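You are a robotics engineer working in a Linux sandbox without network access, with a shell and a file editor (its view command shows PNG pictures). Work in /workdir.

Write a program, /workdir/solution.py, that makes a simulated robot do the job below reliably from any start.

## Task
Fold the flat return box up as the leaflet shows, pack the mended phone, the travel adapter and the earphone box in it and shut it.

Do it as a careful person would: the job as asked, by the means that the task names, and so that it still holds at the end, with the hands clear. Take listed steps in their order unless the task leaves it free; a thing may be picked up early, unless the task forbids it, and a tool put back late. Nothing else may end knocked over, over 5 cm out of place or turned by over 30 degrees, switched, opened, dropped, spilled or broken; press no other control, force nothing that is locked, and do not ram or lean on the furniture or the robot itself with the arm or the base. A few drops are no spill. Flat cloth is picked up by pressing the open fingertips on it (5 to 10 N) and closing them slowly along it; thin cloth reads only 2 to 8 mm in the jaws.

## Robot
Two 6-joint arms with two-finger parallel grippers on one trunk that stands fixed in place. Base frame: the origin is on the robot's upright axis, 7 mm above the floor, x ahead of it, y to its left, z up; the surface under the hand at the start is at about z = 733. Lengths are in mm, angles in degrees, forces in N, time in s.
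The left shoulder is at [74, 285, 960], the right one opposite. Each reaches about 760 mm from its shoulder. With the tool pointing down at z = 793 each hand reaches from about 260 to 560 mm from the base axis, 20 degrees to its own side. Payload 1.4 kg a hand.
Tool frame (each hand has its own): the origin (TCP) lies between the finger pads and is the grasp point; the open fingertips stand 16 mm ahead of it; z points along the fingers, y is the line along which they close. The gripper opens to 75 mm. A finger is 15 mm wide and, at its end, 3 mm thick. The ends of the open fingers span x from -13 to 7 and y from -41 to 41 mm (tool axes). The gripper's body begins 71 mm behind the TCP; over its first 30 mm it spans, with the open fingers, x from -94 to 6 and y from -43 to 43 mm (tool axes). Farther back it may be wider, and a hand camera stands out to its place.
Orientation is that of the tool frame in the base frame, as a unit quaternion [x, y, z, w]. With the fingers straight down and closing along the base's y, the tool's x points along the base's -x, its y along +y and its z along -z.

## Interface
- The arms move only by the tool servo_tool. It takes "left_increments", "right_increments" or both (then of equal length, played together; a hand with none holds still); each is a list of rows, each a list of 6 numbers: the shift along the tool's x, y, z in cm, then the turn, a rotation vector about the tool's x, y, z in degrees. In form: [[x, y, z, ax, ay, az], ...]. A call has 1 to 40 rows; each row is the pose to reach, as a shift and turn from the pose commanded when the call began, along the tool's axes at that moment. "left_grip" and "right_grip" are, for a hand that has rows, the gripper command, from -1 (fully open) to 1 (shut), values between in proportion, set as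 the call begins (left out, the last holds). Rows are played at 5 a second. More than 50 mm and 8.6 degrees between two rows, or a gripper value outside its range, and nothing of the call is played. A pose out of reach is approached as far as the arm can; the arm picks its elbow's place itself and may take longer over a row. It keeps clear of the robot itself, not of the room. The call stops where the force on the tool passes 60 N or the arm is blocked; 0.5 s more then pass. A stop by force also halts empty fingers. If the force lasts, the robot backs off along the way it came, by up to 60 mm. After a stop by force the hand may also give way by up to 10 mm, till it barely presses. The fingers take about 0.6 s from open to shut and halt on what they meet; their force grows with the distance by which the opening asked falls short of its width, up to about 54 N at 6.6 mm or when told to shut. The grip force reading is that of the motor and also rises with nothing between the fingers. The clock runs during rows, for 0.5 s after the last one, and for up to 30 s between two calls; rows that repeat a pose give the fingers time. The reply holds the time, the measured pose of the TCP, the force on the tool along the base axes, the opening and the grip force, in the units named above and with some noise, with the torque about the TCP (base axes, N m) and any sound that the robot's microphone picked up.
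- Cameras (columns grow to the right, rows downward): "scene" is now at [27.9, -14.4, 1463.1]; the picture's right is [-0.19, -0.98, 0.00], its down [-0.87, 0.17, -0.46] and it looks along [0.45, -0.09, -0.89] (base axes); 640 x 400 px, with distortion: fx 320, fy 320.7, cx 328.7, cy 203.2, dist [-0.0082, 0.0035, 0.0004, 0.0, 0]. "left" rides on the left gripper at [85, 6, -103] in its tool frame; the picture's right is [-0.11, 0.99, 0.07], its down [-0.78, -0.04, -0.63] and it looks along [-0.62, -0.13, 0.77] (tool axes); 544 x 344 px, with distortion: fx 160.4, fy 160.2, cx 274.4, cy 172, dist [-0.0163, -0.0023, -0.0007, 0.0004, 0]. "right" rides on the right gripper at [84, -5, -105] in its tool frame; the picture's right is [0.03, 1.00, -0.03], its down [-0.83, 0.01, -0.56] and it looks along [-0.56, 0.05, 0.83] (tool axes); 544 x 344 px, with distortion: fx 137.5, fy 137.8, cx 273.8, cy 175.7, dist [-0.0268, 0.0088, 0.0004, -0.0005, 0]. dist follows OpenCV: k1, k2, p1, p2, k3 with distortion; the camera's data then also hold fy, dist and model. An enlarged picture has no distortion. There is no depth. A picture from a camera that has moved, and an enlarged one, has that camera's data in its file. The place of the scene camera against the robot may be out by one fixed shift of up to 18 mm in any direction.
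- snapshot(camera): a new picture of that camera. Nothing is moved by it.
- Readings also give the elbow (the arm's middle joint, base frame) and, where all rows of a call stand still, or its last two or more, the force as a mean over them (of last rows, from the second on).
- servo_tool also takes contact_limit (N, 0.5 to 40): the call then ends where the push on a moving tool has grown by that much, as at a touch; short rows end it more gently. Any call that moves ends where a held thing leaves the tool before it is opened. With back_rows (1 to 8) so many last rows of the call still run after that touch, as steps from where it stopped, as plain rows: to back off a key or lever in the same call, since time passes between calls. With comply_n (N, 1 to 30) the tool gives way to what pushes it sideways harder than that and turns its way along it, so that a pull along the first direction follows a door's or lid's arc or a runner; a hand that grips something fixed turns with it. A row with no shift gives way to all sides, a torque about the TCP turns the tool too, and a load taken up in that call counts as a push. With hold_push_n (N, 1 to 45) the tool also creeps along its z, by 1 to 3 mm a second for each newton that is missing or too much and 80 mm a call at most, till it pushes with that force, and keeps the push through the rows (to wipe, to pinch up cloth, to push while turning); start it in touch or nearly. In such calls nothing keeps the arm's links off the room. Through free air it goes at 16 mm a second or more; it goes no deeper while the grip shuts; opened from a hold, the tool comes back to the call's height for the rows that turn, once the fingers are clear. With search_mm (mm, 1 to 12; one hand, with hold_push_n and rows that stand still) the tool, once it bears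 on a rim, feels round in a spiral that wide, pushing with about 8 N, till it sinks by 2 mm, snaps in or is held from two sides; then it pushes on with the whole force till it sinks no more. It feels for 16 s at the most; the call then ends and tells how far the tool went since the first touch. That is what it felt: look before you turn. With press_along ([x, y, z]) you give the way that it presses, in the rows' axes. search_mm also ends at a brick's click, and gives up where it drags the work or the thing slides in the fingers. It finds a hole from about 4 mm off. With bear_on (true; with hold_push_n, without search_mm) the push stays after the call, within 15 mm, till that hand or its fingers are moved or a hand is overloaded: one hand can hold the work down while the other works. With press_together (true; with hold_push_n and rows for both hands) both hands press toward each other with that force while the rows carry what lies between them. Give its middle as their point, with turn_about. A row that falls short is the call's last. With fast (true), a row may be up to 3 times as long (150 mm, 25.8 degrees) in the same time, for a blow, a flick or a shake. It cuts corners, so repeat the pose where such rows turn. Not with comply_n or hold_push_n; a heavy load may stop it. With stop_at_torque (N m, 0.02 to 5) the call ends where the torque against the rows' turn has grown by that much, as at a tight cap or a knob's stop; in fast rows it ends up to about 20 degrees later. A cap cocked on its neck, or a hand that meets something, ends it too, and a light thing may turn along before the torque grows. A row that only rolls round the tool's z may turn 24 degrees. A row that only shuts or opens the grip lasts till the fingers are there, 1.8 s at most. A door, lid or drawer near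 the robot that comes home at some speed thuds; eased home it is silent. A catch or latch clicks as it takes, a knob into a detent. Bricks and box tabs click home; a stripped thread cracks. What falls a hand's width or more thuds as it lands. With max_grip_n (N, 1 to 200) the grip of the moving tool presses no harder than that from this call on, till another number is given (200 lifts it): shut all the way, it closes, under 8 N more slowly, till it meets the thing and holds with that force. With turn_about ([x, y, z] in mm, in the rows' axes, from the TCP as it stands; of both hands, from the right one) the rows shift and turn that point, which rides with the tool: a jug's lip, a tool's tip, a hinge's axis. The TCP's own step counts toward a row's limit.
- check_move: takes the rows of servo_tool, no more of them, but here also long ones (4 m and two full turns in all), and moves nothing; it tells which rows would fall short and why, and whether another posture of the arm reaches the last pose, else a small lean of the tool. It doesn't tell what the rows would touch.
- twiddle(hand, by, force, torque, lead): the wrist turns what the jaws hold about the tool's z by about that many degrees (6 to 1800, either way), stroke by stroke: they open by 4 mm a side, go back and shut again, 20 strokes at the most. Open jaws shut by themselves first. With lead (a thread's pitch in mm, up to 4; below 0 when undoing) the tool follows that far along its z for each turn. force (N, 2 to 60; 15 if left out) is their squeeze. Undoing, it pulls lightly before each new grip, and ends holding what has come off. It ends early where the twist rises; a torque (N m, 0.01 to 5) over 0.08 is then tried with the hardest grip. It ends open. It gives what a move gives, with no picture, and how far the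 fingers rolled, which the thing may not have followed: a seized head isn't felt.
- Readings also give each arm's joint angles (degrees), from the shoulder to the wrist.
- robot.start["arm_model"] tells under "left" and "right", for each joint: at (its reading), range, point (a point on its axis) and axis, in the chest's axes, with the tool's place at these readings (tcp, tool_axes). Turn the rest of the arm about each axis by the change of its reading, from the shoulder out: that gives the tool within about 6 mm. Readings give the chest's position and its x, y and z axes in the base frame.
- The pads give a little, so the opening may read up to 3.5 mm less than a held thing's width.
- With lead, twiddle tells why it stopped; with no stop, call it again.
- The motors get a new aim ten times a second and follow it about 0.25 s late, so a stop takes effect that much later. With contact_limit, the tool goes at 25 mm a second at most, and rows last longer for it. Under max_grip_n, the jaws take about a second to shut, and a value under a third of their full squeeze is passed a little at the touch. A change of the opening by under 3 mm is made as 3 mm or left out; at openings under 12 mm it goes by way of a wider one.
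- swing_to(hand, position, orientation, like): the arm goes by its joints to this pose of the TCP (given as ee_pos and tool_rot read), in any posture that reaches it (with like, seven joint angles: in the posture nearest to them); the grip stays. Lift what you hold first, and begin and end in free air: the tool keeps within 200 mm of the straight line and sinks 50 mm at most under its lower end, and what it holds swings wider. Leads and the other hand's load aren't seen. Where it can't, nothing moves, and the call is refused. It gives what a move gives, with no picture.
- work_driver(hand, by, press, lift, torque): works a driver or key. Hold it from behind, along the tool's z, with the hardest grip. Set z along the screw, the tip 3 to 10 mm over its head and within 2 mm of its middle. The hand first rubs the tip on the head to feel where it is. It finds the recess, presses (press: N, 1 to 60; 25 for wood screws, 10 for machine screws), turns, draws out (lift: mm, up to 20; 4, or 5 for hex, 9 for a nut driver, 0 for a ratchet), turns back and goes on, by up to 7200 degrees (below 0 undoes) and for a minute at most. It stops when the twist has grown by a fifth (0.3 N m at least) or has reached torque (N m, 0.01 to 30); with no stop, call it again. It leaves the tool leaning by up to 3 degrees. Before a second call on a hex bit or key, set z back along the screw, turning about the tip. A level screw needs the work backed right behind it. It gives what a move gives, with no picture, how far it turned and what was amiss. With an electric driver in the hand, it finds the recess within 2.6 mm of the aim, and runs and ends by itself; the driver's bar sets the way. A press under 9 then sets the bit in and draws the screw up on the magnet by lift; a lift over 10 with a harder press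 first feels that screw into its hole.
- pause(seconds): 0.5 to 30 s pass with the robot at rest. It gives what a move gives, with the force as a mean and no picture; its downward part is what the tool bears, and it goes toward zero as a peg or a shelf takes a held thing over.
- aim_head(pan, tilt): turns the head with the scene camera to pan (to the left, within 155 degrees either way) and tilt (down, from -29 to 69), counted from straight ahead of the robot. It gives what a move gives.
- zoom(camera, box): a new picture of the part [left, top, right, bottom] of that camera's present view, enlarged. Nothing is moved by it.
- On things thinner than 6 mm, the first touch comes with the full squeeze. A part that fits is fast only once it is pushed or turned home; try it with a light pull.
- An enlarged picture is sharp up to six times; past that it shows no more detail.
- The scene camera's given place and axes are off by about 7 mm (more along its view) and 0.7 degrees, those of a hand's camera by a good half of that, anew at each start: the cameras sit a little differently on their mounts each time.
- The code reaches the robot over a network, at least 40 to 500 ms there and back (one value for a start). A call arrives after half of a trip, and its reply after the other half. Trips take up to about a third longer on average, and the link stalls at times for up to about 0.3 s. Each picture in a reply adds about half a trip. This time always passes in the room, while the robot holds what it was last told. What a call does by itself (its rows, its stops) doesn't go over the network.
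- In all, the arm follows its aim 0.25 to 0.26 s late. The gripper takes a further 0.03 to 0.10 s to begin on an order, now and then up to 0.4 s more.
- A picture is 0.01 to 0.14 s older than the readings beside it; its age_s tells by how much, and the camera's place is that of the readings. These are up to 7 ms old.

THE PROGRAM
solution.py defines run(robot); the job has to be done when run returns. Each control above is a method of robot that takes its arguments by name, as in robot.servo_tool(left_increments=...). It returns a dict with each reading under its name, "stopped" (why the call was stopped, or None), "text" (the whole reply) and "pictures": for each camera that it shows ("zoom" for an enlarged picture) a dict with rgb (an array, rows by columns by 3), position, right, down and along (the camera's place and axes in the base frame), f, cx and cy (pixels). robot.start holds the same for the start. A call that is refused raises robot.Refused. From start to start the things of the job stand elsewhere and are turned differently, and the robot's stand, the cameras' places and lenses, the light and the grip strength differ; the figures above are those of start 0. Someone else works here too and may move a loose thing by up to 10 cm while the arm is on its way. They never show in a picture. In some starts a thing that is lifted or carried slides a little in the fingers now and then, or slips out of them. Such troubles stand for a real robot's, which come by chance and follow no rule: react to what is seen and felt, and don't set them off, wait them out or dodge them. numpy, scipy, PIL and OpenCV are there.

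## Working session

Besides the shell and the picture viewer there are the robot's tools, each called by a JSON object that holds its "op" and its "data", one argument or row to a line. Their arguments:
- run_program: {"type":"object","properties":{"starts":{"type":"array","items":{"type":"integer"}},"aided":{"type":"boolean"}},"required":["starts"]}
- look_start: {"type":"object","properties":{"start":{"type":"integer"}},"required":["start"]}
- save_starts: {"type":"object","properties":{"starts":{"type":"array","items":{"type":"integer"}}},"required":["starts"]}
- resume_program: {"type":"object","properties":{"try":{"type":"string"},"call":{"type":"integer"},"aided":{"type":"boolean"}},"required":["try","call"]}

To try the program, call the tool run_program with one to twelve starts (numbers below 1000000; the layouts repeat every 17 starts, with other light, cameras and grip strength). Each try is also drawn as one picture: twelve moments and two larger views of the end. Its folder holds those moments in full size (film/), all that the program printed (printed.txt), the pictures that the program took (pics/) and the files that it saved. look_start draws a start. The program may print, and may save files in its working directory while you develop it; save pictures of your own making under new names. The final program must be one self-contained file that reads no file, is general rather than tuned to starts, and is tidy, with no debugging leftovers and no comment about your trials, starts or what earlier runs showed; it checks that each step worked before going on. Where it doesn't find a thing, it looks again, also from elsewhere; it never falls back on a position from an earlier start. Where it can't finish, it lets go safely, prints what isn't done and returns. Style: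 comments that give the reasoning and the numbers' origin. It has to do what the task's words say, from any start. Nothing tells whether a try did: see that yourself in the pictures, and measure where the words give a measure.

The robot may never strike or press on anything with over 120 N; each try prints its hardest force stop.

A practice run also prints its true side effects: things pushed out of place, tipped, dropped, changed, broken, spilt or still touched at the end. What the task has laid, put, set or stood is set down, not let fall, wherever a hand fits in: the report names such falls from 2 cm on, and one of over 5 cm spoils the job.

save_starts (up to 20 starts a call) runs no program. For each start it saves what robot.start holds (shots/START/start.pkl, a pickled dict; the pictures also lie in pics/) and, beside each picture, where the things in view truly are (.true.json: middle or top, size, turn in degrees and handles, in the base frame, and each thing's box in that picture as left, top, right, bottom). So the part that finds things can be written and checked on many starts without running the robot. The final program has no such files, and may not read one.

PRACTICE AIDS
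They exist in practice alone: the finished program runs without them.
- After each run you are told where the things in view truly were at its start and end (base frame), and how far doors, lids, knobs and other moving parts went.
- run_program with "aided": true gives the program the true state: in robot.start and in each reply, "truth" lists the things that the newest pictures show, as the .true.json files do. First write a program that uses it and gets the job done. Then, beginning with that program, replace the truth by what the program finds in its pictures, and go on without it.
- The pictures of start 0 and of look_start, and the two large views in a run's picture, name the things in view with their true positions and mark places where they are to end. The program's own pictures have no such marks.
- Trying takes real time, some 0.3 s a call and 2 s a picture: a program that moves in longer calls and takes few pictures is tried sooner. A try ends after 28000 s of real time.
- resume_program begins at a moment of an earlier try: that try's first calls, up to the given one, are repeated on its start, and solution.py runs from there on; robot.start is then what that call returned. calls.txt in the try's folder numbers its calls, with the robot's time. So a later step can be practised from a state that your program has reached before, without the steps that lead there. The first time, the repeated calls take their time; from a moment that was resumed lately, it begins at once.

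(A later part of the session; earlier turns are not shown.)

{"op": "run_program", "data": {
  "starts": [134,168,140,142],
  "aided": true
}}

```text
start 134: the program ran to its end; ended at 1444 s after 577 calls; force stops 0; side effects: none; picture: runs/156_start134/film.png
truly, at the start (base frame, mm): flat return box middle [382.0, -148.0, 746.0], turned -109.0 degrees; mended phone middle [547.0, 120.0, 752.0], turned -163.0 degrees; flat return box inside top [383.0, -149.0, 747.0], turned -109.0 degrees; travel adapter middle [264.0, -360.0, 756.0], turned -36.0 degrees; earphone box middle [386.0, -351.0, 754.0], turned -15.0 degrees; flat return box left front ear middle [327.0, -7.0, 746.0], turned to -0.0 degrees (shut 90.0, open 0.0); flat return box inner wall middle [238.0, -99.0, 746.0], turned to -0.0 degrees (shut 90.0, open 0.0); flat return box wall top middle [264.0, -108.0, 746.0], turned to -0.0 degrees (shut 90.0, open 0.0); flat return box front wall middle [290.0, -117.0, 746.0], turned to -0.0 degrees (shut 90.0, open 0.0); flat return box left side middle [419.0, -38.0, 746.0], turned to 0.0 degrees (shut 90.0, open 0.0); flat return box right front ear middle [252.0, -226.0, 746.0], turned to -0.0 degrees (shut 90.0, open 0.0); flat return box right side middle [344.0, -258.0, 746.0], turned to 0.0 degrees (shut 90.0, open 0.0); flat return box right back ear middle [434.0, -289.0, 746.0], turned to 0.0 degrees (shut 90.0, open 0.0); flat return box left back ear middle [510.0, -70.0, 746.0], turned to 0.0 degrees (shut 90.0, open 0.0); blue charging lead middle [342.0, 254.0, 746.0]; narrow blue plug middle [448.0, 198.0, 748.0], turned -111.0 degrees
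truly, at the end (base frame, mm): flat return box middle [375.0, 15.0, 746.0], turned -87.0 degrees; flat return box inside top [377.0, 15.0, 747.0], turned -87.0 degrees; green charging lead middle [345.0, 469.0, 746.0]; blue charging lead middle [340.0, 252.0, 746.0]; narrow green plug middle [434.0, 401.0, 748.0], turned -119.0 degrees; wide blue plug middle [441.0, 300.0, 749.0], turned -72.0 degrees; wide green plug middle [451.0, 469.0, 749.0], turned -85.0 degrees; narrow blue plug middle [444.0, 195.0, 748.0], turned -108.0 degrees; flat return box left side middle [369.0, 106.0, 770.0], turned to 90.0 degrees (shut 90.0, open 0.0); flat return box left lid wing middle [375.0, 100.0, 773.0], turned to 94.4 degrees (shut 90.0, open 0.0); flat return box right side middle [380.0, -77.0, 770.0], turned to 89.7 degrees (shut 90.0, open 0.0); flat return box right lid wing middle [385.0, -70.0, 773.0], turned to 94.1 degrees (shut 90.0, open 0.0); flat return box left back ear middle [439.0, 83.0, 770.0], turned to 89.4 degrees (shut 90.0, open 0.0); flat return box wall top middle [306.0, 11.0, 795.0], turned to 90.4 degrees (shut 90.0, open 0.0); flat return box front wall middle [303.0, 10.0, 770.0], turned to 89.4 degrees (shut 90.0, open 0.0); flat return box inner wall middle [310.0, 11.0, 771.0], turned to 88.8 degrees (shut 90.0, open 0.0)
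truly, parts that move: flat return box left front ear turns from 90 (shut) to 0 (open) degrees: -0 at the start, -77.5 to 149.1 on the way, 89.6 at the end; flat return box inner wall turns from 90 (shut) to 0 (open) degrees: -0 at the start, -0 to 101.1 on the way, 88.8 at the end; flat return box wall top turns from 90 (shut) to 0 (open) degrees: -0 at the start, -0 to 98.2 on the way, 90.4 at the end; flat return box front wall turns from 90 (shut) to 0 (open) degrees: -0 at the start, -0 to 90.6 on the way, 89.4 at the end; flat return box left side turns from 90 (shut) to 0 (open) degrees: 0 at the start, 0 to 160.6 on the way, 90 at the end; flat return box right front ear turns from 90 (shut) to 0 (open) degrees: -0 at the start, -77.8 to 152 on the way, 89.6 at the end; flat return box right side turns from 90 (shut) to 0 (open) degrees: 0 at the start, 0 to 160.7 on the way, 89.7 at the end; flat return box right back ear turns from 90 (shut) to 0 (open) degrees: 0 at the start, -77.7 to 148.3 on the way, 89.4 at the end

start 168: the program ran to its end; ended at 1404 s after 599 calls; force stops 0; side effects: none; picture: runs/156_start168/film.png
truly, at the start (base frame, mm): flat return box middle [382.0, -148.0, 746.0], turned -109.0 degrees; mended phone middle [547.0, 120.0, 752.0], turned -163.0 degrees; flat return box inside top [383.0, -149.0, 747.0], turned -109.0 degrees; travel adapter middle [264.0, -360.0, 756.0], turned -36.0 degrees; earphone box middle [386.0, -351.0, 754.0], turned -15.0 degrees; flat return box left front ear middle [327.0, -7.0, 746.0], turned to -0.0 degrees (shut 90.0, open 0.0); flat return box inner wall middle [238.0, -99.0, 746.0], turned to -0.0 degrees (shut 90.0, open 0.0); flat return box wall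 top middle [264.0, -108.0, 746.0], turned to -0.0 degrees (shut 90.0, open 0.0); flat return box front wall middle [290.0, -117.0, 746.0], turned to -0.0 degrees (shut 90.0, open 0.0); flat return box left side middle [419.0, -39.0, 746.0], turned to 0.0 degrees (shut 90.0, open 0.0); flat return box right side middle [344.0, -258.0, 746.0], turned to 0.0 degrees (shut 90.0, open 0.0); flat return box right back ear middle [434.0, -289.0, 746.0], turned to 0.0 degrees (shut 90.0, open 0.0); flat return box right front ear middle [252.0, -226.0, 746.0], turned to -0.0 degrees (shut 90.0, open 0.0); flat return box left back ear middle [510.0, -70.0, 746.0], turned to 0.0 degrees (shut 90.0, open 0.0); flat return box right lid wing middle [527.0, -310.0, 746.0], turned to 0.0 degrees (shut 90.0, open 0.0); flat return box back wall middle [473.0, -180.0, 746.0], turned to -0.0 degrees (shut 90.0, open 0.0)
truly, at the end (base frame, mm): flat return box middle [382.0, 7.0, 746.0], turned -88.0 degrees; flat return box inside top [384.0, 7.0, 747.0], turned -88.0 degrees; green charging lead middle [344.0, 468.0, 746.0]; blue charging lead middle [342.0, 254.0, 746.0]; narrow green plug middle [434.0, 401.0, 748.0], turned -119.0 degrees; wide blue plug middle [441.0, 299.0, 749.0], turned -72.0 degrees; wide green plug middle [450.0, 469.0, 749.0], turned -84.0 degrees; narrow blue plug middle [448.0, 198.0, 748.0], turned -111.0 degrees; flat return box left side middle [380.0, 98.0, 770.0], turned to 90.0 degrees (shut 90.0, open 0.0); flat return box left lid wing middle [385.0, 93.0, 773.0], turned to 91.2 degrees (shut 90.0, open 0.0); flat return box right side middle [385.0, -84.0, 770.0], turned to 91.5 degrees (shut 90.0, open 0.0); flat return box right lid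 wing middle [390.0, -78.0, 773.0], turned to 96.7 degrees (shut 90.0, open 0.0); flat return box wall top middle [314.0, 5.0, 795.0], turned to 91.2 degrees (shut 90.0, open 0.0); flat return box front wall middle [311.0, 5.0, 770.0], turned to 89.4 degrees (shut 90.0, open 0.0); flat return box inner wall middle [318.0, 5.0, 771.0], turned to 88.0 degrees (shut 90.0, open 0.0); flat return box lid flap middle [322.0, 5.0, 768.0], turned to 84.4 degrees (shut 90.0, open 0.0)
truly, parts that move: flat return box left front ear turns from 90 (shut) to 0 (open) degrees: -0 at the start, -77.1 to 150.3 on the way, 89.6 at the end; flat return box inner wall turns from 90 (shut) to 0 (open) degrees: -0 at the start, -0 to 107.7 on the way, 88 at the end; flat return box wall top turns from 90 (shut) to 0 (open) degrees: -0 at the start, -0 to 98.2 on the way, 91.2 at the end; flat return box front wall turns from 90 (shut) to 0 (open) degrees: -0 at the start, -0 to 90.6 on the way, 89.4 at the end; flat return box left side turns from 90 (shut) to 0 (open) degrees: 0 at the start, 0 to 160.5 on the way, 90 at the end; flat return box right side turns from 90 (shut) to 0 (open) degrees: 0 at the start, 0 to 160.5 on the way, 91.5 at the end; flat return box right back ear turns from 90 (shut) to 0 (open) degrees: 0 at the start, -77.2 to 150 on the way, 89.5 at the end; flat return box right front ear turns from 90 (shut) to 0 (open) degrees: -0 at the start, -77.3 to 153.1 on the way, 89.6 at the end

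start 140: the program ran to its end; ended at 1133 s after 492 calls; force stops 0; side effects: none; picture: runs/156_start140/film.png
truly, at the start (base frame, mm): flat return box middle [418.0, -38.0, 739.0], turned -88.0 degrees; mended phone middle [517.0, 209.0, 746.0], turned -16.0 degrees; flat return box inside top [419.0, -38.0, 741.0], turned -88.0 degrees; travel adapter middle [469.0, -274.0, 749.0], turned 77.0 degrees; earphone box middle [380.0, -263.0, 748.0], turned -22.0 degrees; flat return box right front ear middle [324.0, -157.0, 739.0], turned to -0.0 degrees (shut 90.0, open 0.0); flat return box right side middle [422.0, -154.0, 739.0], turned to 0.0 degrees (shut 90.0, open 0.0); flat return box left front ear middle [316.0, 74.0, 739.0], turned to -0.0 degrees (shut 90.0, open 0.0); flat return box right back ear middle [518.0, -151.0, 739.0], turned to 0.0 degrees (shut 90.0, open 0.0); flat return box inner wall middle [266.0, -43.0, 739.0], turned to -0.0 degrees (shut 90.0, open 0.0); flat return box wall top middle [294.0, -42.0, 739.0], turned to -0.0 degrees (shut 90.0, open 0.0); flat return box front wall middle [322.0, -41.0, 739.0], turned to -0.0 degrees (shut 90.0, open 0.0); flat return box left side middle [414.0, 78.0, 739.0], turned to 0.0 degrees (shut 90.0, open 0.0); flat return box back wall middle [514.0, -35.0, 739.0], turned to -0.0 degrees (shut 90.0, open 0.0); flat return box right lid wing middle [612.0, -137.0, 739.0], turned to 0.0 degrees (shut 90.0, open 0.0); blue charging lead middle [332.0, 285.0, 740.0]
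truly, at the end (base frame, mm): flat return box middle [425.0, 4.0, 739.0], turned -88.0 degrees; blue charging lead middle [332.0, 285.0, 740.0]; green charging lead middle [350.0, 464.0, 740.0]; narrow green plug middle [420.0, 408.0, 742.0], turned -117.0 degrees; wide blue plug middle [431.0, 330.0, 742.0], turned -89.0 degrees; narrow blue plug middle [436.0, 229.0, 742.0], turned -77.0 degrees; wide green plug middle [474.0, 462.0, 742.0], turned -86.0 degrees; flat return box left side middle [422.0, 95.0, 764.0], turned to 89.9 degrees (shut 90.0, open 0.0); flat return box left lid wing middle [426.0, 88.0, 771.0], turned to 99.2 degrees (shut 90.0, open 0.0); flat return box right side middle [428.0, -87.0, 764.0], turned to 90.4 degrees (shut 90.0, open 0.0); flat return box right lid wing middle [432.0, -81.0, 770.0], turned to 94.9 degrees (shut 90.0, open 0.0); charger switch middle [601.0, 519.0, 801.0], slid to 0.0 (shut 0.0, open 14.0); flat return box wall top middle [357.0, 2.0, 788.0], turned to 91.9 degrees (shut 90.0, open 0.0); flat return box front wall middle [353.0, 2.0, 764.0], turned to 89.4 degrees (shut 90.0, open 0.0); flat return box lid flap middle [365.0, 2.0, 769.0], turned to 87.4 degrees (shut 90.0, open 0.0); flat return box inner wall middle [361.0, 2.0, 764.0], turned to 87.3 degrees (shut 90.0, open 0.0)
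truly, parts that move: flat return box right front ear turns from 90 (shut) to 0 (open) degrees: -0 at the start, -77.2 to 150.3 on the way, 89.6 at the end; flat return box right side turns from 90 (shut) to 0 (open) degrees: 0 at the start, 0 to 160.6 on the way, 90.4 at the end; flat return box left front ear turns from 90 (shut) to 0 (open) degrees: -0 at the start, -78 to 147.5 on the way, 89.6 at the end; flat return box right back ear turns from 90 (shut) to 0 (open) degrees: 0 at the start, -77.1 to 147 on the way, 89.5 at the end; flat return box inner wall turns from 90 (shut) to 0 (open) degrees: -0 at the start, -0 to 108.5 on the way, 87.3 at the end; flat return box wall top turns from 90 (shut) to 0 (open) degrees: -0 at the start, -0 to 97.8 on the way, 91.9 at the end; flat return box front wall turns from 90 (shut) to 0 (open) degrees: -0 at the start, -0 to 90.6 on the way, 89.4 at the end; flat return box left side turns from 90 (shut) to 0 (open) degrees: 0 at the start, 0 to 160.8 on the way, 89.9 at the end

start 142: the program ran to its end; ended at 1215 s after 529 calls; force stops 0; side effects: none; picture: runs/156_start142/film.png
truly, at the start (base frame, mm): flat return box middle [432.0, -137.0, 743.0], turned -69.0 degrees; mended phone middle [506.0, 188.0, 749.0], turned -26.0 degrees; flat return box inside top [433.0, -136.0, 744.0], turned -69.0 degrees; travel adapter middle [682.0, -329.0, 753.0], turned 2.0 degrees; earphone box middle [479.0, -406.0, 752.0], turned 35.0 degrees; flat return box left front ear middle [299.0, -64.0, 743.0], turned to -0.0 degrees (shut 90.0, open 0.0); flat return box right front ear middle [383.0, -280.0, 743.0], turned to -0.0 degrees (shut 90.0, open 0.0); flat return box left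 side middle [390.0, -29.0, 743.0], turned to 0.0 degrees (shut 90.0, open 0.0); flat return box inner wall middle [290.0, -192.0, 743.0], turned to -0.0 degrees (shut 90.0, open 0.0); flat return box wall top middle [316.0, -182.0, 743.0], turned to -0.0 degrees (shut 90.0, open 0.0); flat return box front wall middle [342.0, -172.0, 743.0], turned to -0.0 degrees (shut 90.0, open 0.0); flat return box right side middle [474.0, -245.0, 743.0], turned to 0.0 degrees (shut 90.0, open 0.0); flat return box left back ear middle [479.0, 6.0, 743.0], turned to 0.0 degrees (shut 90.0, open 0.0); flat return box back wall middle [522.0, -102.0, 743.0], turned to -0.0 degrees (shut 90.0, open 0.0); flat return box right back ear middle [563.0, -211.0, 743.0], turned to 0.0 degrees (shut 90.0, open 0.0); flat return box left lid wing middle [571.0, 30.0, 743.0], turned to 0.0 degrees (shut 90.0, open 0.0)
truly, at the end (base frame, mm): flat return box middle [393.0, 8.0, 743.0], turned -91.0 degrees; flat return box inside top [394.0, 8.0, 744.0], turned -91.0 degrees; blue charging lead middle [389.0, 311.0, 745.0]; green charging lead middle [441.0, 387.0, 743.0]; wide blue plug middle [485.0, 333.0, 746.0], turned -92.0 degrees; narrow blue plug middle [498.0, 300.0, 745.0], turned -76.0 degrees; wide green plug middle [494.0, 476.0, 746.0], turned -60.0 degrees; flat return box left side middle [394.0, 100.0, 767.0], turned to 90.3 degrees (shut 90.0, open 0.0); flat return box left lid wing middle [399.0, 93.0, 770.0], turned to 98.6 degrees (shut 90.0, open 0.0); flat return box right side middle [391.0, -83.0, 767.0], turned to 89.7 degrees (shut 90.0, open 0.0); narrow green plug middle [563.0, 409.0, 745.0], turned -54.0 degrees; flat return box right lid wing middle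 [396.0, -78.0, 770.0], turned to 91.4 degrees (shut 90.0, open 0.0); flat return box wall top middle [324.0, 9.0, 792.0], turned to 93.5 degrees (shut 90.0, open 0.0); flat return box front wall middle [321.0, 10.0, 767.0], turned to 89.4 degrees (shut 90.0, open 0.0); flat return box inner wall middle [328.0, 9.0, 767.0], turned to 85.6 degrees (shut 90.0, open 0.0); flat return box lid flap middle [332.0, 9.0, 765.0], turned to 84.5 degrees (shut 90.0, open 0.0)
truly, parts that move: flat return box left front ear turns from 90 (shut) to 0 (open) degrees: -0 at the start, -77.4 to 149.5 on the way, 89.6 at the end; flat return box right front ear turns from 90 (shut) to 0 (open) degrees: -0 at the start, -74 to 149 on the way, 89.6 at the end; flat return box left side turns from 90 (shut) to 0 (open) degrees: 0 at the start, 0 to 160.6 on the way, 90.3 at the end; flat return box inner wall turns from 90 (shut) to 0 (open) degrees: -0 at the start, -0 to 106.9 on the way, 85.6 at the end; flat return box wall top turns from 90 (shut) to 0 (open) degrees: -0 at the start, -0 to 98.4 on the way, 93.5 at the end; flat return box front wall turns from 90 (shut) to 0 (open) degrees: -0 at the start, -0 to 90.7 on the way, 89.4 at the end; flat return box right side turns from 90 (shut) to 0 (open) degrees: 0 at the start, 0 to 159.7 on the way, 89.7 at the end; flat return box left back ear turns from 90 (shut) to 0 (open) degrees: 0 at the start, -77.4 to 149.8 on the way, 89.5 at the end
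```

```bash
cd /workdir; for r in runs/156_*; do echo $r; grep -h "room [0-9]*,[0-9].* 1\.[5-9]\|AGAIN\|STOP\|AT \|GAVE\|DONE\|EXC\|# 1[128] \| under . [12][09]" $r/notes.txt | cut -c1-70 | tr '\n' '|' | sed 's/  */ /g'; echo; done
```

```text
runs/156_start134
70 room 60,30 phone 1.92 -3,1,0|84 AGAIN make_room it did not hold|258 room 55,3 phone 1.93 3,0,0|271 # 11 wing_in 342,-53,0|277 under l 199,101,22 F -2,1,0 w36 |296 # 12 wing_in 343,-41,-4|301 under r 197,-102,19 F 2,-1,-1 w36 |382 STOP stopped in row 16 (left hand): the held thing left the tool; |386 AT pack:1800 carry:1904 go:1897 travel:1093 move:845 play:811|394 AGAIN pack a move was cut short: stopped in row 16 (left hand): th|488 # 18 shut 415,-21,0|574 DONE|
runs/156_start140
224 # 11 wing_in 333,-34,-1|228 under l 197,101,17 F -1,1,1 w36 |247 # 12 wing_in 334,-29,-3|251 under r 197,-102,19 F 2,0,-1 w36 |320 STOP stopped in row 4 (left hand): the held thing left the tool; t|325 AT pack:1800 carry:1899 go:1897 travel:1093 move:845 play:811|333 AGAIN pack a move was cut short: stopped in row 4 (left hand): the|427 # 18 shut 426,2,0|489 DONE|
runs/156_start142
70 room 124,15 phone 1.89 -1,0,1|86 AGAIN make_room it did not hold|258 # 11 wing_in 335,-31,0|262 under l 201,102,22 F -4,0,1 w36 |281 # 12 wing_in 330,-20,-3|286 under r 198,-100,20 F 1,0,0 w36 |456 # 18 shut 417,-7,-1|526 DONE|
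runs/156_start168
70 room 83,31 phone 1.91 7,2,0|83 AGAIN make_room it did not hold|231 room 74,1 phone 1.88 3,-1,0|254 # 11 wing_in 354,-37,-1|258 under l 199,102,21 F -2,0,1 w36 |277 # 12 wing_in 347,-16,-7|281 under r 197,-101,20 F 1,0,1 w36 back=8 rock=27 |380 STOP stopped in row 5 (right hand): the held thing left the tool; |384 AT pack:1800 carry:1899 go:1897 travel:1093 move:845 play:811|392 AGAIN pack a move was cut short: stopped in row 5 (right hand): th|418 STOP stopped in row 5 (right hand): the held thing left the tool; |422 AT pack:1800 carry:1899 go:1897 travel:1093 move:845 play:811|430 AGAIN pack a move was cut short: stopped in row 5 (right hand): th|458 AT pack:1800 carry:1906 go:1896|464 AGAIN pack the travel adapter is not in the fingers|526 # 18 shut 418,-2,1|596 DONE|
```

```bash
cd /workdir && cat final.sh && echo ---- && cat /tmp/e.py | head -20; ls -la src; ls
```

```text
#!/bin/bash
cd /workdir; if [ -f /tmp/e.py ]; then PYTHONPATH=. python3 /tmp/e.py && mv /tmp/e.py /tmp/e_done.py || exit 1; fi
(cd src; cat kin.py model.py eyes.py table.py arm.py worker.py job.py run.py) | grep -v '# DEV$' > solution.py && python3 -m py_compile solution.py && cp solution.py final_latest.py && wc solution.py && ! grep -n "DEV\|DRY\|FINE\|SPOIL\|\.say(\|\.note(\|spotted\|\.saw(" solution.py
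----
total 148
drwxr-xr-x  2 agent agent  4096 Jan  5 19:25 .
drwxr-xr-x 10 agent agent  4096 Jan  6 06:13 ..
-rw-r--r--  1 agent agent 16172 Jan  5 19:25 arm.py
-rw-r--r--  1 agent agent  5492 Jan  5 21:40 dev.py
-rw-r--r--  1 agent agent 17587 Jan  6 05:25 eyes.py
-rw-r--r--  1 agent agent 52982 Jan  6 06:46 job.py
-rw-r--r--  1 agent agent  5347 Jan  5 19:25 kin.py
-rw-r--r--  1 agent agent  4921 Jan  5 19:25 model.py
-rw-r--r--  1 agent agent   402 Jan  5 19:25 run.py
-rw-r--r--  1 agent agent  3373 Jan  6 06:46 table.py
-rw-r--r--  1 agent agent 17555 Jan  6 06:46 worker.py
__pycache__
an1.py
ang.py
b.sh
bg.py
cal1.py
cal2.py
cal3.py
cal4.py
cal5.py
dry.py
ed.py
ev.py
ev2.py
ev3.py
exp
f.py
f2.py
final.sh
final_latest.py
final_run153.py
final_run154.py
fine.py
geo.py
it.py
items.pkl
jq.py
lay.py
lg.py
lk.py
lk2.py
lk3.py
lv.py
mf.py
mk.sh
mkitems.py
mont.py
mv.py
off.py
old
ortho.py
pic.py
pics
pin.py
q.py
reach.py
recal.py
runs
scan.py
sh.sh
shots
side.py
solution.py
src
st.sh
start0
stops.py
su.sh
t.py
t1.py
t2.py
t3.py
t4.py
t5.py
t6.py
t7.py
t_.py
tips.py
tr.py
var.shcat: /tmp/e.py: No such file or directory
```

```bash
cd /workdir && ./final.sh; echo rc=$?; tail -20 solution.py
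```

```text
  2002  14829 113944 solution.py
rc=0

    def press_home(self, arm):
        """The far finger presses the lid down flush."""
        self.rig.move({arm: self.astride(arm, 88, 91, 52, 2)}, push={arm: self.along((0, -1.5 * arm.sign, -7))}, grip={arm: OPEN}, speed=30, dwell=2)
        self.rig.take(self.robot.pause(seconds=15))          # the lid's crease loses some of its spring
        self.let_up(arm, (0, 30 * arm.sign, 60))


def run(robot):
    job = Job(robot)
    steps = job.steps()
    for done, (what, *step) in enumerate(steps):
        trouble = job.persist(*step)
        if trouble:
            print(f"Gave up {what}: {trouble}.")
            print("Not done: " + ", ".join(rest[0] for rest in steps[done:]) + ".")
            break
    else:
        print("The box is folded, packed and shut.")
    job.withdraw()
```

{"op": "run_program", "data": {
  "starts": [170,171,172,173,174,175,176,177,178,179]
}}

```text
start 170: the program ran to its end; ended at 721 s after 316 calls; force stops 0; side effects: none; picture: runs/157_start170/film.png
truly, at the start (base frame, mm): flat return box middle [382.0, 5.0, 735.0], turned -134.0 degrees; mended phone middle [324.0, 227.0, 742.0], turned 143.0 degrees; flat return box inside top [383.0, 3.0, 736.0], turned -134.0 degrees; travel adapter middle [528.0, -341.0, 745.0], turned 60.0 degrees; earphone box middle [386.0, -300.0, 743.0], turned -143.0 degrees; flat return box front wall middle [313.0, 72.0, 735.0], turned to -0.0 degrees (shut 90.0, open 0.0); flat return box wall top middle [293.0, 91.0, 735.0], turned to -0.0 degrees (shut 90.0, open 0.0); flat return box inner wall middle [273.0, 110.0, 735.0], turned to -0.0 degrees (shut 90.0, open 0.0); flat return box right back ear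 middle [371.0, -145.0, 735.0], turned to 0.0 degrees (shut 90.0, open 0.0); flat return box left front ear middle [393.0, 156.0, 735.0], turned to -0.0 degrees (shut 90.0, open 0.0); flat return box right front ear middle [232.0, -11.0, 735.0], turned to -0.0 degrees (shut 90.0, open 0.0); flat return box right lid wing middle [446.0, -203.0, 735.0], turned to 0.0 degrees (shut 90.0, open 0.0); flat return box left side middle [463.0, 88.0, 735.0], turned to 0.0 degrees (shut 90.0, open 0.0); flat return box right side middle [302.0, -79.0, 735.0], turned to 0.0 degrees (shut 90.0, open 0.0); flat return box back wall middle [451.0, -62.0, 735.0], turned to -0.0 degrees (shut 90.0, open 0.0); flat return box left back ear middle [532.0, 22.0, 735.0], turned to 0.0 degrees (shut 90.0, open 0.0)
truly, at the end (base frame, mm): flat return box middle [340.0, -117.0, 779.0], turned -90.0 degrees; mended phone middle [321.0, 228.0, 742.0], turned 141.0 degrees; travel adapter middle [528.0, -341.0, 745.0], turned 60.0 degrees; earphone box middle [386.0, -300.0, 743.0], turned -143.0 degrees; blue charging lead middle [326.0, 347.0, 736.0]; flat return box right side middle [355.0, -209.0, 798.0], turned to 90.0 degrees (shut 90.0, open 0.0); green charging lead middle [323.0, 496.0, 736.0]; narrow blue plug middle [422.0, 335.0, 737.0], turned -84.0 degrees; narrow green plug middle [410.0, 443.0, 737.0], turned -96.0 degrees; wide blue plug middle [439.0, 354.0, 738.0], turned -91.0 degrees; flat return box wall top middle [316.0, -117.0, 860.0], turned to 93.2 degrees (shut 90.0, open 0.0); flat return box front wall middle [299.0, -117.0, 843.0], turned to 89.4 degrees (shut 90.0, open 0.0); flat return box right back ear middle [411.0, -181.0, 755.0], turned to 86.0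 degrees (shut 90.0, open 0.0); wide green plug middle [440.0, 508.0, 738.0], turned -97.0 degrees; flat return box right lid wing middle [515.0, -223.0, 735.0], turned to 0.2 degrees (shut 90.0, open 0.0); flat return box back wall middle [421.0, -117.0, 735.0], turned to 38.1 degrees (shut 90.0, open 0.0)
truly, parts that move: flat return box front wall turns from 90 (shut) to 0 (open) degrees: -0 at the start, -0 to 90.6 on the way, 89.4 at the end; flat return box wall top turns from 90 (shut) to 0 (open) degrees: -0 at the start, -0 to 98.1 on the way, 93.2 at the end; flat return box inner wall turns from 90 (shut) to 0 (open) degrees: -0 at the start, -0 to 104.6 on the way, 86 at the end; flat return box right back ear turns from 90 (shut) to 0 (open) degrees: 0 at the start, -76.5 to 148.7 on the way, 86 at the end; flat return box left front ear turns from 90 (shut) to 0 (open) degrees: -0 at the start, -76.7 to 146.8 on the way, 89.6 at the end; flat return box right front ear turns from 90 (shut) to 0 (open) degrees: -0 at the start, -76.6 to 149 on the way, 89.6 at the end; flat return box right lid wing turns from 90 (shut) to 0 (open) degrees: 0 at the start, 0 to 0.2 on the way, 0.2 at the end; flat return box left side turns from 90 (shut) to 0 (open) degrees: 0 at the start, -0.1 to 160.4 on the way, 89.7 at the end
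Gave up folding the right wing in: a move was cut short: stopped in row 4 (right hand): the arm was blocked; the commanded pose is now the measured one.
Not done: folding the right wing in, standing the box on its floor, folding the flap in, packing the phone, packing the travel adapter, packing the earphone box, shutting the lid.

start 171: the program ran to its end; ended at 1388 s after 505 calls; force stops 0; side effects: none; picture: runs/157_start171/film.png
truly, at the start (base frame, mm): flat return box middle [310.0, -123.0, 737.0], turned -98.0 degrees; mended phone middle [352.0, 131.0, 744.0], turned 75.0 degrees; flat return box inside top [312.0, -123.0, 738.0], turned -98.0 degrees; travel adapter middle [547.0, -345.0, 746.0], turned -109.0 degrees; earphone box middle [257.0, -358.0, 746.0], turned -44.0 degrees; flat return box left front ear middle [230.0, 6.0, 737.0], turned to -0.0 degrees (shut 90.0, open 0.0); flat return box left side middle [327.0, -8.0, 737.0], turned to 0.0 degrees (shut 90.0, open 0.0); flat return box front wall middle [215.0, -109.0, 737.0], turned to -0.0 degrees (shut 90.0, open 0.0); flat return box wall top middle [187.0, -105.0, 737.0], turned to -0.0 degrees (shut 90.0, open 0.0); flat return box left back ear middle [421.0, -22.0, 737.0], turned to 0.0 degrees (shut 90.0, open 0.0); flat return box inner wall middle [160.0, -102.0, 737.0], turned to -0.0 degrees (shut 90.0, open 0.0); flat return box right back ear middle [388.0, -252.0, 737.0], turned to 0.0 degrees (shut 90.0, open 0.0); flat return box right side middle [293.0, -238.0, 737.0], turned to 0.0 degrees (shut 90.0, open 0.0); flat return box back wall middle [405.0, -137.0, 737.0], turned to -0.0 degrees (shut 90.0, open 0.0); flat return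 box right lid wing middle [483.0, -255.0, 737.0], turned to 0.0 degrees (shut 90.0, open 0.0); flat return box right front ear middle [197.0, -224.0, 737.0], turned to -0.0 degrees (shut 90.0, open 0.0)
truly, at the end (base frame, mm): flat return box middle [424.0, -23.0, 737.0], turned -90.0 degrees; green charging lead middle [382.0, 336.0, 737.0]; blue charging lead middle [385.0, 324.0, 739.0]; wide green plug middle [443.0, 429.0, 740.0], turned -65.0 degrees; wide blue plug middle [470.0, 318.0, 740.0], turned -158.0 degrees; narrow blue plug middle [463.0, 222.0, 739.0], turned -136.0 degrees; narrow green plug middle [508.0, 314.0, 739.0], turned -57.0 degrees; flat return box right side middle [423.0, -114.0, 761.0], turned to 91.5 degrees (shut 90.0, open 0.0); flat return box right lid wing middle [428.0, -108.0, 766.0], turned to 97.2 degrees (shut 90.0, open 0.0); charger switch middle [594.0, 448.0, 798.0], slid to 0.0 (shut 0.0, open 14.0); flat return box left front ear middle [355.0, 39.0, 761.0], turned to 89.6 degrees (shut 90.0, open 0.0); flat return box left side middle [424.0, 68.0, 761.0], turned to 89.8 degrees (shut 90.0, open 0.0); flat return box left lid wing middle [428.0, 62.0, 766.0], turned to 94.4 degrees (shut 90.0, open 0.0); flat return box wall top middle [355.0, -23.0, 785.0], turned to 92.2 degrees (shut 90.0, open 0.0); flat return box front wall middle [352.0, -23.0, 761.0], turned to 89.4 degrees (shut 90.0, open 0.0); flat return box inner wall middle [359.0, -23.0, 761.0], turned to 87.0 degrees (shut 90.0, open 0.0)
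truly, parts that move: flat return box left front ear turns from 90 (shut) to 0 (open) degrees: -0 at the start, -77.4 to 147.8 on the way, 89.6 at the end; flat return box left side turns from 90 (shut) to 0 (open) degrees: 0 at the start, 0 to 160.6 on the way, 89.8 at the end; flat return box front wall turns from 90 (shut) to 0 (open) degrees: -0 at the start, -0 to 90.6 on the way, 89.4 at the end; flat return box wall top turns from 90 (shut) to 0 (open) degrees: -0 at the start, -0 to 98.4 on the way, 92.2 at the end; flat return box left back ear turns from 90 (shut) to 0 (open) degrees: 0 at the start, -77.3 to 149.2 on the way, 89.4 at the end; flat return box inner wall turns from 90 (shut) to 0 (open) degrees: -0 at the start, -0 to 109.3 on the way, 87 at the end; flat return box right back ear turns from 90 (shut) to 0 (open) degrees: 0 at the start, -75.9 to 151.7 on the way, 89.5 at the end; flat return box right side turns from 90 (shut) to 0 (open) degrees: 0 at the start, 0 to 160.2 on the way, 91.5 at the end
The box is folded, packed and shut.

start 172: the program ran to its end; ended at 1200 s after 495 calls; force stops 0; side effects: none; picture: runs/157_start172/film.png
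truly, at the start (base frame, mm): flat return box middle [473.0, -197.0, 738.0], turned -112.0 degrees; mended phone middle [441.0, 160.0, 746.0], turned -11.0 degrees; flat return box inside top [474.0, -197.0, 740.0], turned -112.0 degrees; travel adapter middle [414.0, -424.0, 747.0], turned -8.0 degrees; earphone box middle [538.0, -420.0, 748.0], turned 22.0 degrees; flat return box inner wall middle [332.0, -141.0, 738.0], turned to -0.0 degrees (shut 90.0, open 0.0); flat return box right front ear middle [339.0, -269.0, 738.0], turned to -0.0 degrees (shut 90.0, open 0.0); flat return box wall top middle [357.0, -151.0, 738.0], turned to -0.0 degrees (shut 90.0, open 0.0); flat return box left front ear middle [424.0, -53.0, 738.0], turned to -0.0 degrees (shut 90.0, open 0.0); flat return box front wall middle [383.0, -161.0, 738.0], turned to -0.0 degrees (shut 90.0, open 0.0); flat return box right side middle [430.0, -305.0, 738.0], turned to 0.0 degrees (shut 90.0, open 0.0); flat return box left side middle [515.0, -89.0, 738.0], turned to 0.0 degrees (shut 90.0, open 0.0); flat return box right back ear middle [519.0, -340.0, 738.0], turned to 0.0 degrees (shut 90.0, open 0.0); flat return box back wall middle [562.0, -232.0, 738.0], turned to -0.0 degrees (shut 90.0, open 0.0); blue charging lead middle [447.0, 238.0, 739.0]; flat return box right lid wing middle [611.0, -365.0, 738.0], turned to 0.0 degrees (shut 90.0, open 0.0)
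truly, at the end (base frame, mm): flat return box middle [426.0, 8.0, 738.0], turned -91.0 degrees; green charging lead middle [458.0, 356.0, 739.0]; blue charging lead middle [447.0, 238.0, 739.0]; wide green plug middle [541.0, 413.0, 741.0], turned -87.0 degrees; flat return box left front ear middle [358.0, 71.0, 763.0], turned to 89.6 degrees (shut 90.0, open 0.0); flat return box left side middle [426.0, 100.0, 763.0], turned to 89.1 degrees (shut 90.0, open 0.0); wide blue plug middle [537.0, 248.0, 741.0], turned -120.0 degrees; flat return box left lid wing middle [430.0, 93.0, 771.0], turned to 96.8 degrees (shut 90.0, open 0.0); narrow green plug middle [576.0, 321.0, 741.0], turned -108.0 degrees; flat return box right front ear middle [357.0, -54.0, 763.0], turned to 89.6 degrees (shut 90.0, open 0.0); flat return box right side middle [425.0, -84.0, 763.0], turned to 89.1 degrees (shut 90.0, open 0.0); flat return box right lid wing middle [429.0, -78.0, 771.0], turned to 92.7 degrees (shut 90.0, open 0.0); narrow blue plug middle [561.0, 218.0, 741.0], turned -92.0 degrees; flat return box wall top middle [357.0, 8.0, 788.0], turned to 82.6 degrees (shut 90.0, open 0.0); flat return box front wall middle [354.0, 9.0, 763.0], turned to 89.4 degrees (shut 90.0, open 0.0); flat return box lid flap middle [365.0, 8.0, 770.0], turned to 88.1 degrees (shut 90.0, open 0.0)
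truly, parts that move: flat return box inner wall turns from 90 (shut) to 0 (open) degrees: -0 at the start, -0 to 119.6 on the way, 96.5 at the end; flat return box right front ear turns from 90 (shut) to 0 (open) degrees: -0 at the start, -75.9 to 149.4 on the way, 89.6 at the end; flat return box wall top turns from 90 (shut) to 0 (open) degrees: -0 at the start, -0 to 84.3 on the way, 82.6 at the end; flat return box left front ear turns from 90 (shut) to 0 (open) degrees: -0 at the start, -76.6 to 147.8 on the way, 89.6 at the end; flat return box front wall turns from 90 (shut) to 0 (open) degrees: -0 at the start, -0 to 91.3 on the way, 89.4 at the end; flat return box right side turns from 90 (shut) to 0 (open) degrees: 0 at the start, 0 to 160.2 on the way, 89.1 at the end; flat return box left side turns from 90 (shut) to 0 (open) degrees: 0 at the start, 0 to 160.4 on the way, 89.1 at the end; flat return box right back ear turns from 90 (shut) to 0 (open) degrees: 0 at the start, -75.8 to 151.9 on the way, 89.4 at the end
The box is folded, packed and shut.

start 173: the program ran to its end; ended at 1096 s after 480 calls; force stops 0; side effects: none; picture: runs/157_start173/film.png
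truly, at the start (base frame, mm): flat return box middle [366.0, -27.0, 745.0], turned -77.0 degrees; mended phone middle [499.0, 194.0, 753.0], turned 14.0 degrees; flat return box inside top [368.0, -26.0, 747.0], turned -77.0 degrees; travel adapter middle [326.0, -303.0, 755.0], turned 145.0 degrees; earphone box middle [449.0, -251.0, 754.0], turned -85.0 degrees; green charging lead middle [324.0, 507.0, 748.0]; blue charging lead middle [352.0, 411.0, 746.0]; narrow green plug middle [396.0, 512.0, 747.0], turned -28.0 degrees; wide green plug middle [440.0, 517.0, 749.0], turned -87.0 degrees; wide blue plug middle [460.0, 454.0, 748.0], turned -100.0 degrees; flat return box right front ear middle [297.0, -162.0, 745.0], turned to -0.0 degrees (shut 90.0, open 0.0); flat return box right side middle [392.0, -140.0, 745.0], turned to 0.0 degrees (shut 90.0, open 0.0); narrow blue plug middle [452.0, 366.0, 747.0], turned -90.0 degrees; charger switch middle [547.0, 587.0, 806.0], slid to 0.0 (shut 0.0, open 14.0); flat return box right back ear middle [485.0, -119.0, 745.0], turned to 0.0 degrees (shut 90.0, open 0.0); flat return box front wall middle [272.0, -48.0, 745.0], turned to -0.0 degrees (shut 90.0, open 0.0)
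truly, at the end (base frame, mm): flat return box middle [428.0, 74.0, 745.0], turned -92.0 degrees; blue charging lead middle [352.0, 411.0, 746.0]; green charging lead middle [324.0, 507.0, 748.0]; narrow blue plug middle [452.0, 366.0, 747.0], turned -90.0 degrees; narrow green plug middle [396.0, 512.0, 747.0], turned -28.0 degrees; wide blue plug middle [460.0, 454.0, 748.0], turned -100.0 degrees; wide green plug middle [440.0, 517.0, 749.0], turned -87.0 degrees; flat return box left side middle [432.0, 166.0, 770.0], turned to 89.4 degrees (shut 90.0, open 0.0); flat return box left lid wing middle [435.0, 158.0, 774.0], turned to 98.1 degrees (shut 90.0, open 0.0); flat return box wall top middle [360.0, 76.0, 794.0], turned to 92.1 degrees (shut 90.0, open 0.0); flat return box front wall middle [357.0, 77.0, 770.0], turned to 89.4 degrees (shut 90.0, open 0.0); flat return box inner wall middle [364.0, 76.0, 770.0], turned to 87.1 degrees (shut 90.0, open 0.0); flat return box lid flap middle [368.0, 76.0, 771.0], turned to 86.9 degrees (shut 90.0, open 0.0); flat return box left back ear middle [499.0, 136.0, 770.0], turned to 89.5 degrees (shut 90.0, open 0.0); flat return box lid middle [435.0, 74.0, 792.0], turned to 92.9 degrees (shut 90.0, open 0.0); charger switch middle [547.0, 587.0, 806.0], slid to 0.0 (shut 0.0, open 14.0)
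truly, parts that move: flat return box right front ear turns from 90 (shut) to 0 (open) degrees: -0 at the start, -77.8 to 150.9 on the way, 89.6 at the end; flat return box right side turns from 90 (shut) to 0 (open) degrees: 0 at the start, 0 to 160.8 on the way, 91.5 at the end; charger switch slides from 0 (shut) to 14 (open) mm: 0 at the start, 0 to 0 on the way, 0 at the end; flat return box right back ear turns from 90 (shut) to 0 (open) degrees: 0 at the start, -77.7 to 151.1 on the way, 89.5 at the end; flat return box front wall turns from 90 (shut) to 0 (open) degrees: -0 at the start, -0 to 90.6 on the way, 89.4 at the end; flat return box left side turns from 90 (shut) to 0 (open) degrees: 0 at the start, 0 to 160.3 on the way, 89.4 at the end; flat return box left front ear turns from 90 (shut) to 0 (open) degrees: -0 at the start, -76.2 to 145.2 on the way, 89.6 at the end; flat return box inner wall turns from 90 (shut) to 0 (open) degrees: -0 at the start, -0 to 105.1 on the way, 87.1 at the end
The box is folded, packed and shut.

start 174: the program ran to its end; ended at 1155 s after 517 calls; force stops 0; side effects: none; picture: runs/157_start174/film.png
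truly, at the start (base frame, mm): flat return box middle [418.0, -38.0, 739.0], turned -88.0 degrees; mended phone middle [517.0, 209.0, 746.0], turned -16.0 degrees; flat return box inside top [419.0, -38.0, 741.0], turned -88.0 degrees; travel adapter middle [469.0, -274.0, 749.0], turned 77.0 degrees; earphone box middle [380.0, -263.0, 748.0], turned -22.0 degrees; green charging lead middle [353.0, 463.0, 740.0]; narrow green plug middle [424.0, 403.0, 742.0], turned -120.0 degrees; wide green plug middle [474.0, 462.0, 742.0], turned -85.0 degrees; flat return box right front ear middle [324.0, -157.0, 739.0], turned to -0.0 degrees (shut 90.0, open 0.0); wide blue plug middle [431.0, 330.0, 742.0], turned -89.0 degrees; flat return box wall top middle [294.0, -42.0, 739.0], turned to -0.0 degrees (shut 90.0, open 0.0); flat return box inner wall middle [266.0, -43.0, 739.0], turned to -0.0 degrees (shut 90.0, open 0.0); flat return box front wall middle [322.0, -41.0, 739.0], turned to -0.0 degrees (shut 90.0, open 0.0); flat return box right side middle [422.0, -154.0, 739.0], turned to 0.0 degrees (shut 90.0, open 0.0); blue charging lead middle [332.0, 285.0, 740.0]; charger switch middle [601.0, 519.0, 801.0], slid to 0.0 (shut 0.0, open 14.0)
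truly, at the end (base frame, mm): flat return box middle [419.0, -2.0, 739.0], turned -90.0 degrees; blue charging lead middle [332.0, 285.0, 740.0]; green charging lead middle [353.0, 463.0, 740.0]; narrow green plug middle [424.0, 403.0, 742.0], turned -120.0 degrees; wide blue plug middle [431.0, 330.0, 742.0], turned -89.0 degrees; narrow blue plug middle [436.0, 229.0, 742.0], turned -76.0 degrees; wide green plug middle [474.0, 462.0, 742.0], turned -85.0 degrees; flat return box right side middle [419.0, -93.0, 764.0], turned to 90.2 degrees (shut 90.0, open 0.0); flat return box left side middle [419.0, 90.0, 764.0], turned to 89.9 degrees (shut 90.0, open 0.0); flat return box left front ear middle [351.0, 61.0, 764.0], turned to 89.6 degrees (shut 90.0, open 0.0); flat return box right lid wing middle [423.0, -87.0, 769.0], turned to 95.2 degrees (shut 90.0, open 0.0); flat return box left lid wing middle [423.0, 85.0, 769.0], turned to 92.4 degrees (shut 90.0, open 0.0); charger switch middle [601.0, 519.0, 801.0], slid to 0.0 (shut 0.0, open 14.0); flat return box wall top middle [351.0, -2.0, 788.0], turned to 93.8 degrees (shut 90.0, open 0.0); flat return box front wall middle [347.0, -2.0, 764.0], turned to 89.4 degrees (shut 90.0, open 0.0); flat return box inner wall middle [354.0, -2.0, 764.0], turned to 85.4 degrees (shut 90.0, open 0.0)
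truly, parts that move: flat return box right front ear turns from 90 (shut) to 0 (open) degrees: -0 at the start, -76.7 to 150.2 on the way, 89.6 at the end; flat return box wall top turns from 90 (shut) to 0 (open) degrees: -0 at the start, -0 to 98.3 on the way, 93.8 at the end; flat return box inner wall turns from 90 (shut) to 0 (open) degrees: -0 at the start, -0 to 107.1 on the way, 85.4 at the end; flat return box front wall turns from 90 (shut) to 0 (open) degrees: -0 at the start, -0 to 90.6 on the way, 89.4 at the end; flat return box right side turns from 90 (shut) to 0 (open) degrees: 0 at the start, 0 to 160.5 on the way, 90.2 at the end; charger switch slides from 0 (shut) to 14 (open) mm: 0 at the start, 0 to 0 on the way, 0 at the end; flat return box left front ear turns from 90 (shut) to 0 (open) degrees: -0 at the start, -78.1 to 147.5 on the way, 89.6 at the end; flat return box left side turns from 90 (shut) to 0 (open) degrees: 0 at the start, 0 to 160.8 on the way, 89.9 at the end
The box is folded, packed and shut.

start 175: the program ran to its end; ended at 1205 s after 523 calls; force stops 0; side effects: none; picture: runs/157_start175/film.png
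truly, at the start (base frame, mm): flat return box middle [364.0, 8.0, 745.0], turned -112.0 degrees; mended phone middle [567.0, 168.0, 752.0], turned 152.0 degrees; flat return box inside top [366.0, 7.0, 746.0], turned -112.0 degrees; travel adapter middle [549.0, -271.0, 755.0], turned -110.0 degrees; earphone box middle [350.0, -296.0, 753.0], turned 165.0 degrees; flat return box right back ear middle [409.0, -136.0, 745.0], turned to 0.0 degrees (shut 90.0, open 0.0); flat return box right side middle [320.0, -99.0, 745.0], turned to 0.0 degrees (shut 90.0, open 0.0); flat return box front wall middle [275.0, 45.0, 745.0], turned to -0.0 degrees (shut 90.0, open 0.0); flat return box wall top middle [249.0, 55.0, 745.0], turned to -0.0 degrees (shut 90.0, open 0.0); flat return box inner wall middle [224.0, 66.0, 745.0], turned to -0.0 degrees (shut 90.0, open 0.0); flat return box left front ear middle [318.0, 152.0, 745.0], turned to -0.0 degrees (shut 90.0, open 0.0); flat return box right lid wing middle [500.0, -162.0, 745.0], turned to 0.0 degrees (shut 90.0, open 0.0); flat return box right front ear middle [230.0, -62.0, 745.0], turned to -0.0 degrees (shut 90.0, open 0.0); flat return box left side middle [408.0, 116.0, 745.0], turned to 0.0 degrees (shut 90.0, open 0.0); flat return box back wall middle [453.0, -28.0, 745.0], turned to -0.0 degrees (shut 90.0, open 0.0); flat return box lid middle [538.0, -63.0, 745.0], turned to -0.0 degrees (shut 90.0, open 0.0)
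truly, at the end (base frame, mm): flat return box middle [410.0, 2.0, 745.0], turned -92.0 degrees; blue charging lead middle [344.0, 339.0, 746.0]; green charging lead middle [330.0, 478.0, 746.0]; wide blue plug middle [442.0, 344.0, 748.0], turned -95.0 degrees; narrow green plug middle [434.0, 473.0, 747.0], turned -51.0 degrees; narrow blue plug middle [455.0, 324.0, 747.0], turned -91.0 degrees; wide green plug middle [426.0, 515.0, 748.0], turned -98.0 degrees; flat return box right side middle [407.0, -89.0, 770.0], turned to 90.7 degrees (shut 90.0, open 0.0); flat return box left front ear middle [343.0, 66.0, 770.0], turned to 89.6 degrees (shut 90.0, open 0.0); flat return box left side middle [412.0, 93.0, 770.0], turned to 89.5 degrees (shut 90.0, open 0.0); flat return box right lid wing middle [411.0, -84.0, 775.0], turned to 92.7 degrees (shut 90.0, open 0.0); flat return box left lid wing middle [416.0, 87.0, 775.0], turned to 95.5 degrees (shut 90.0, open 0.0); flat return box wall top middle [341.0, 4.0, 794.0], turned to 92.0 degrees (shut 90.0, open 0.0); charger switch middle [598.0, 553.0, 806.0], slid to 0.0 (shut 0.0, open 14.0); flat return box right back ear middle [476.0, -64.0, 769.0], turned to 89.5 degrees (shut 90.0, open 0.0); flat return box front wall middle [338.0, 4.0, 770.0], turned to 89.4 degrees (shut 90.0, open 0.0)
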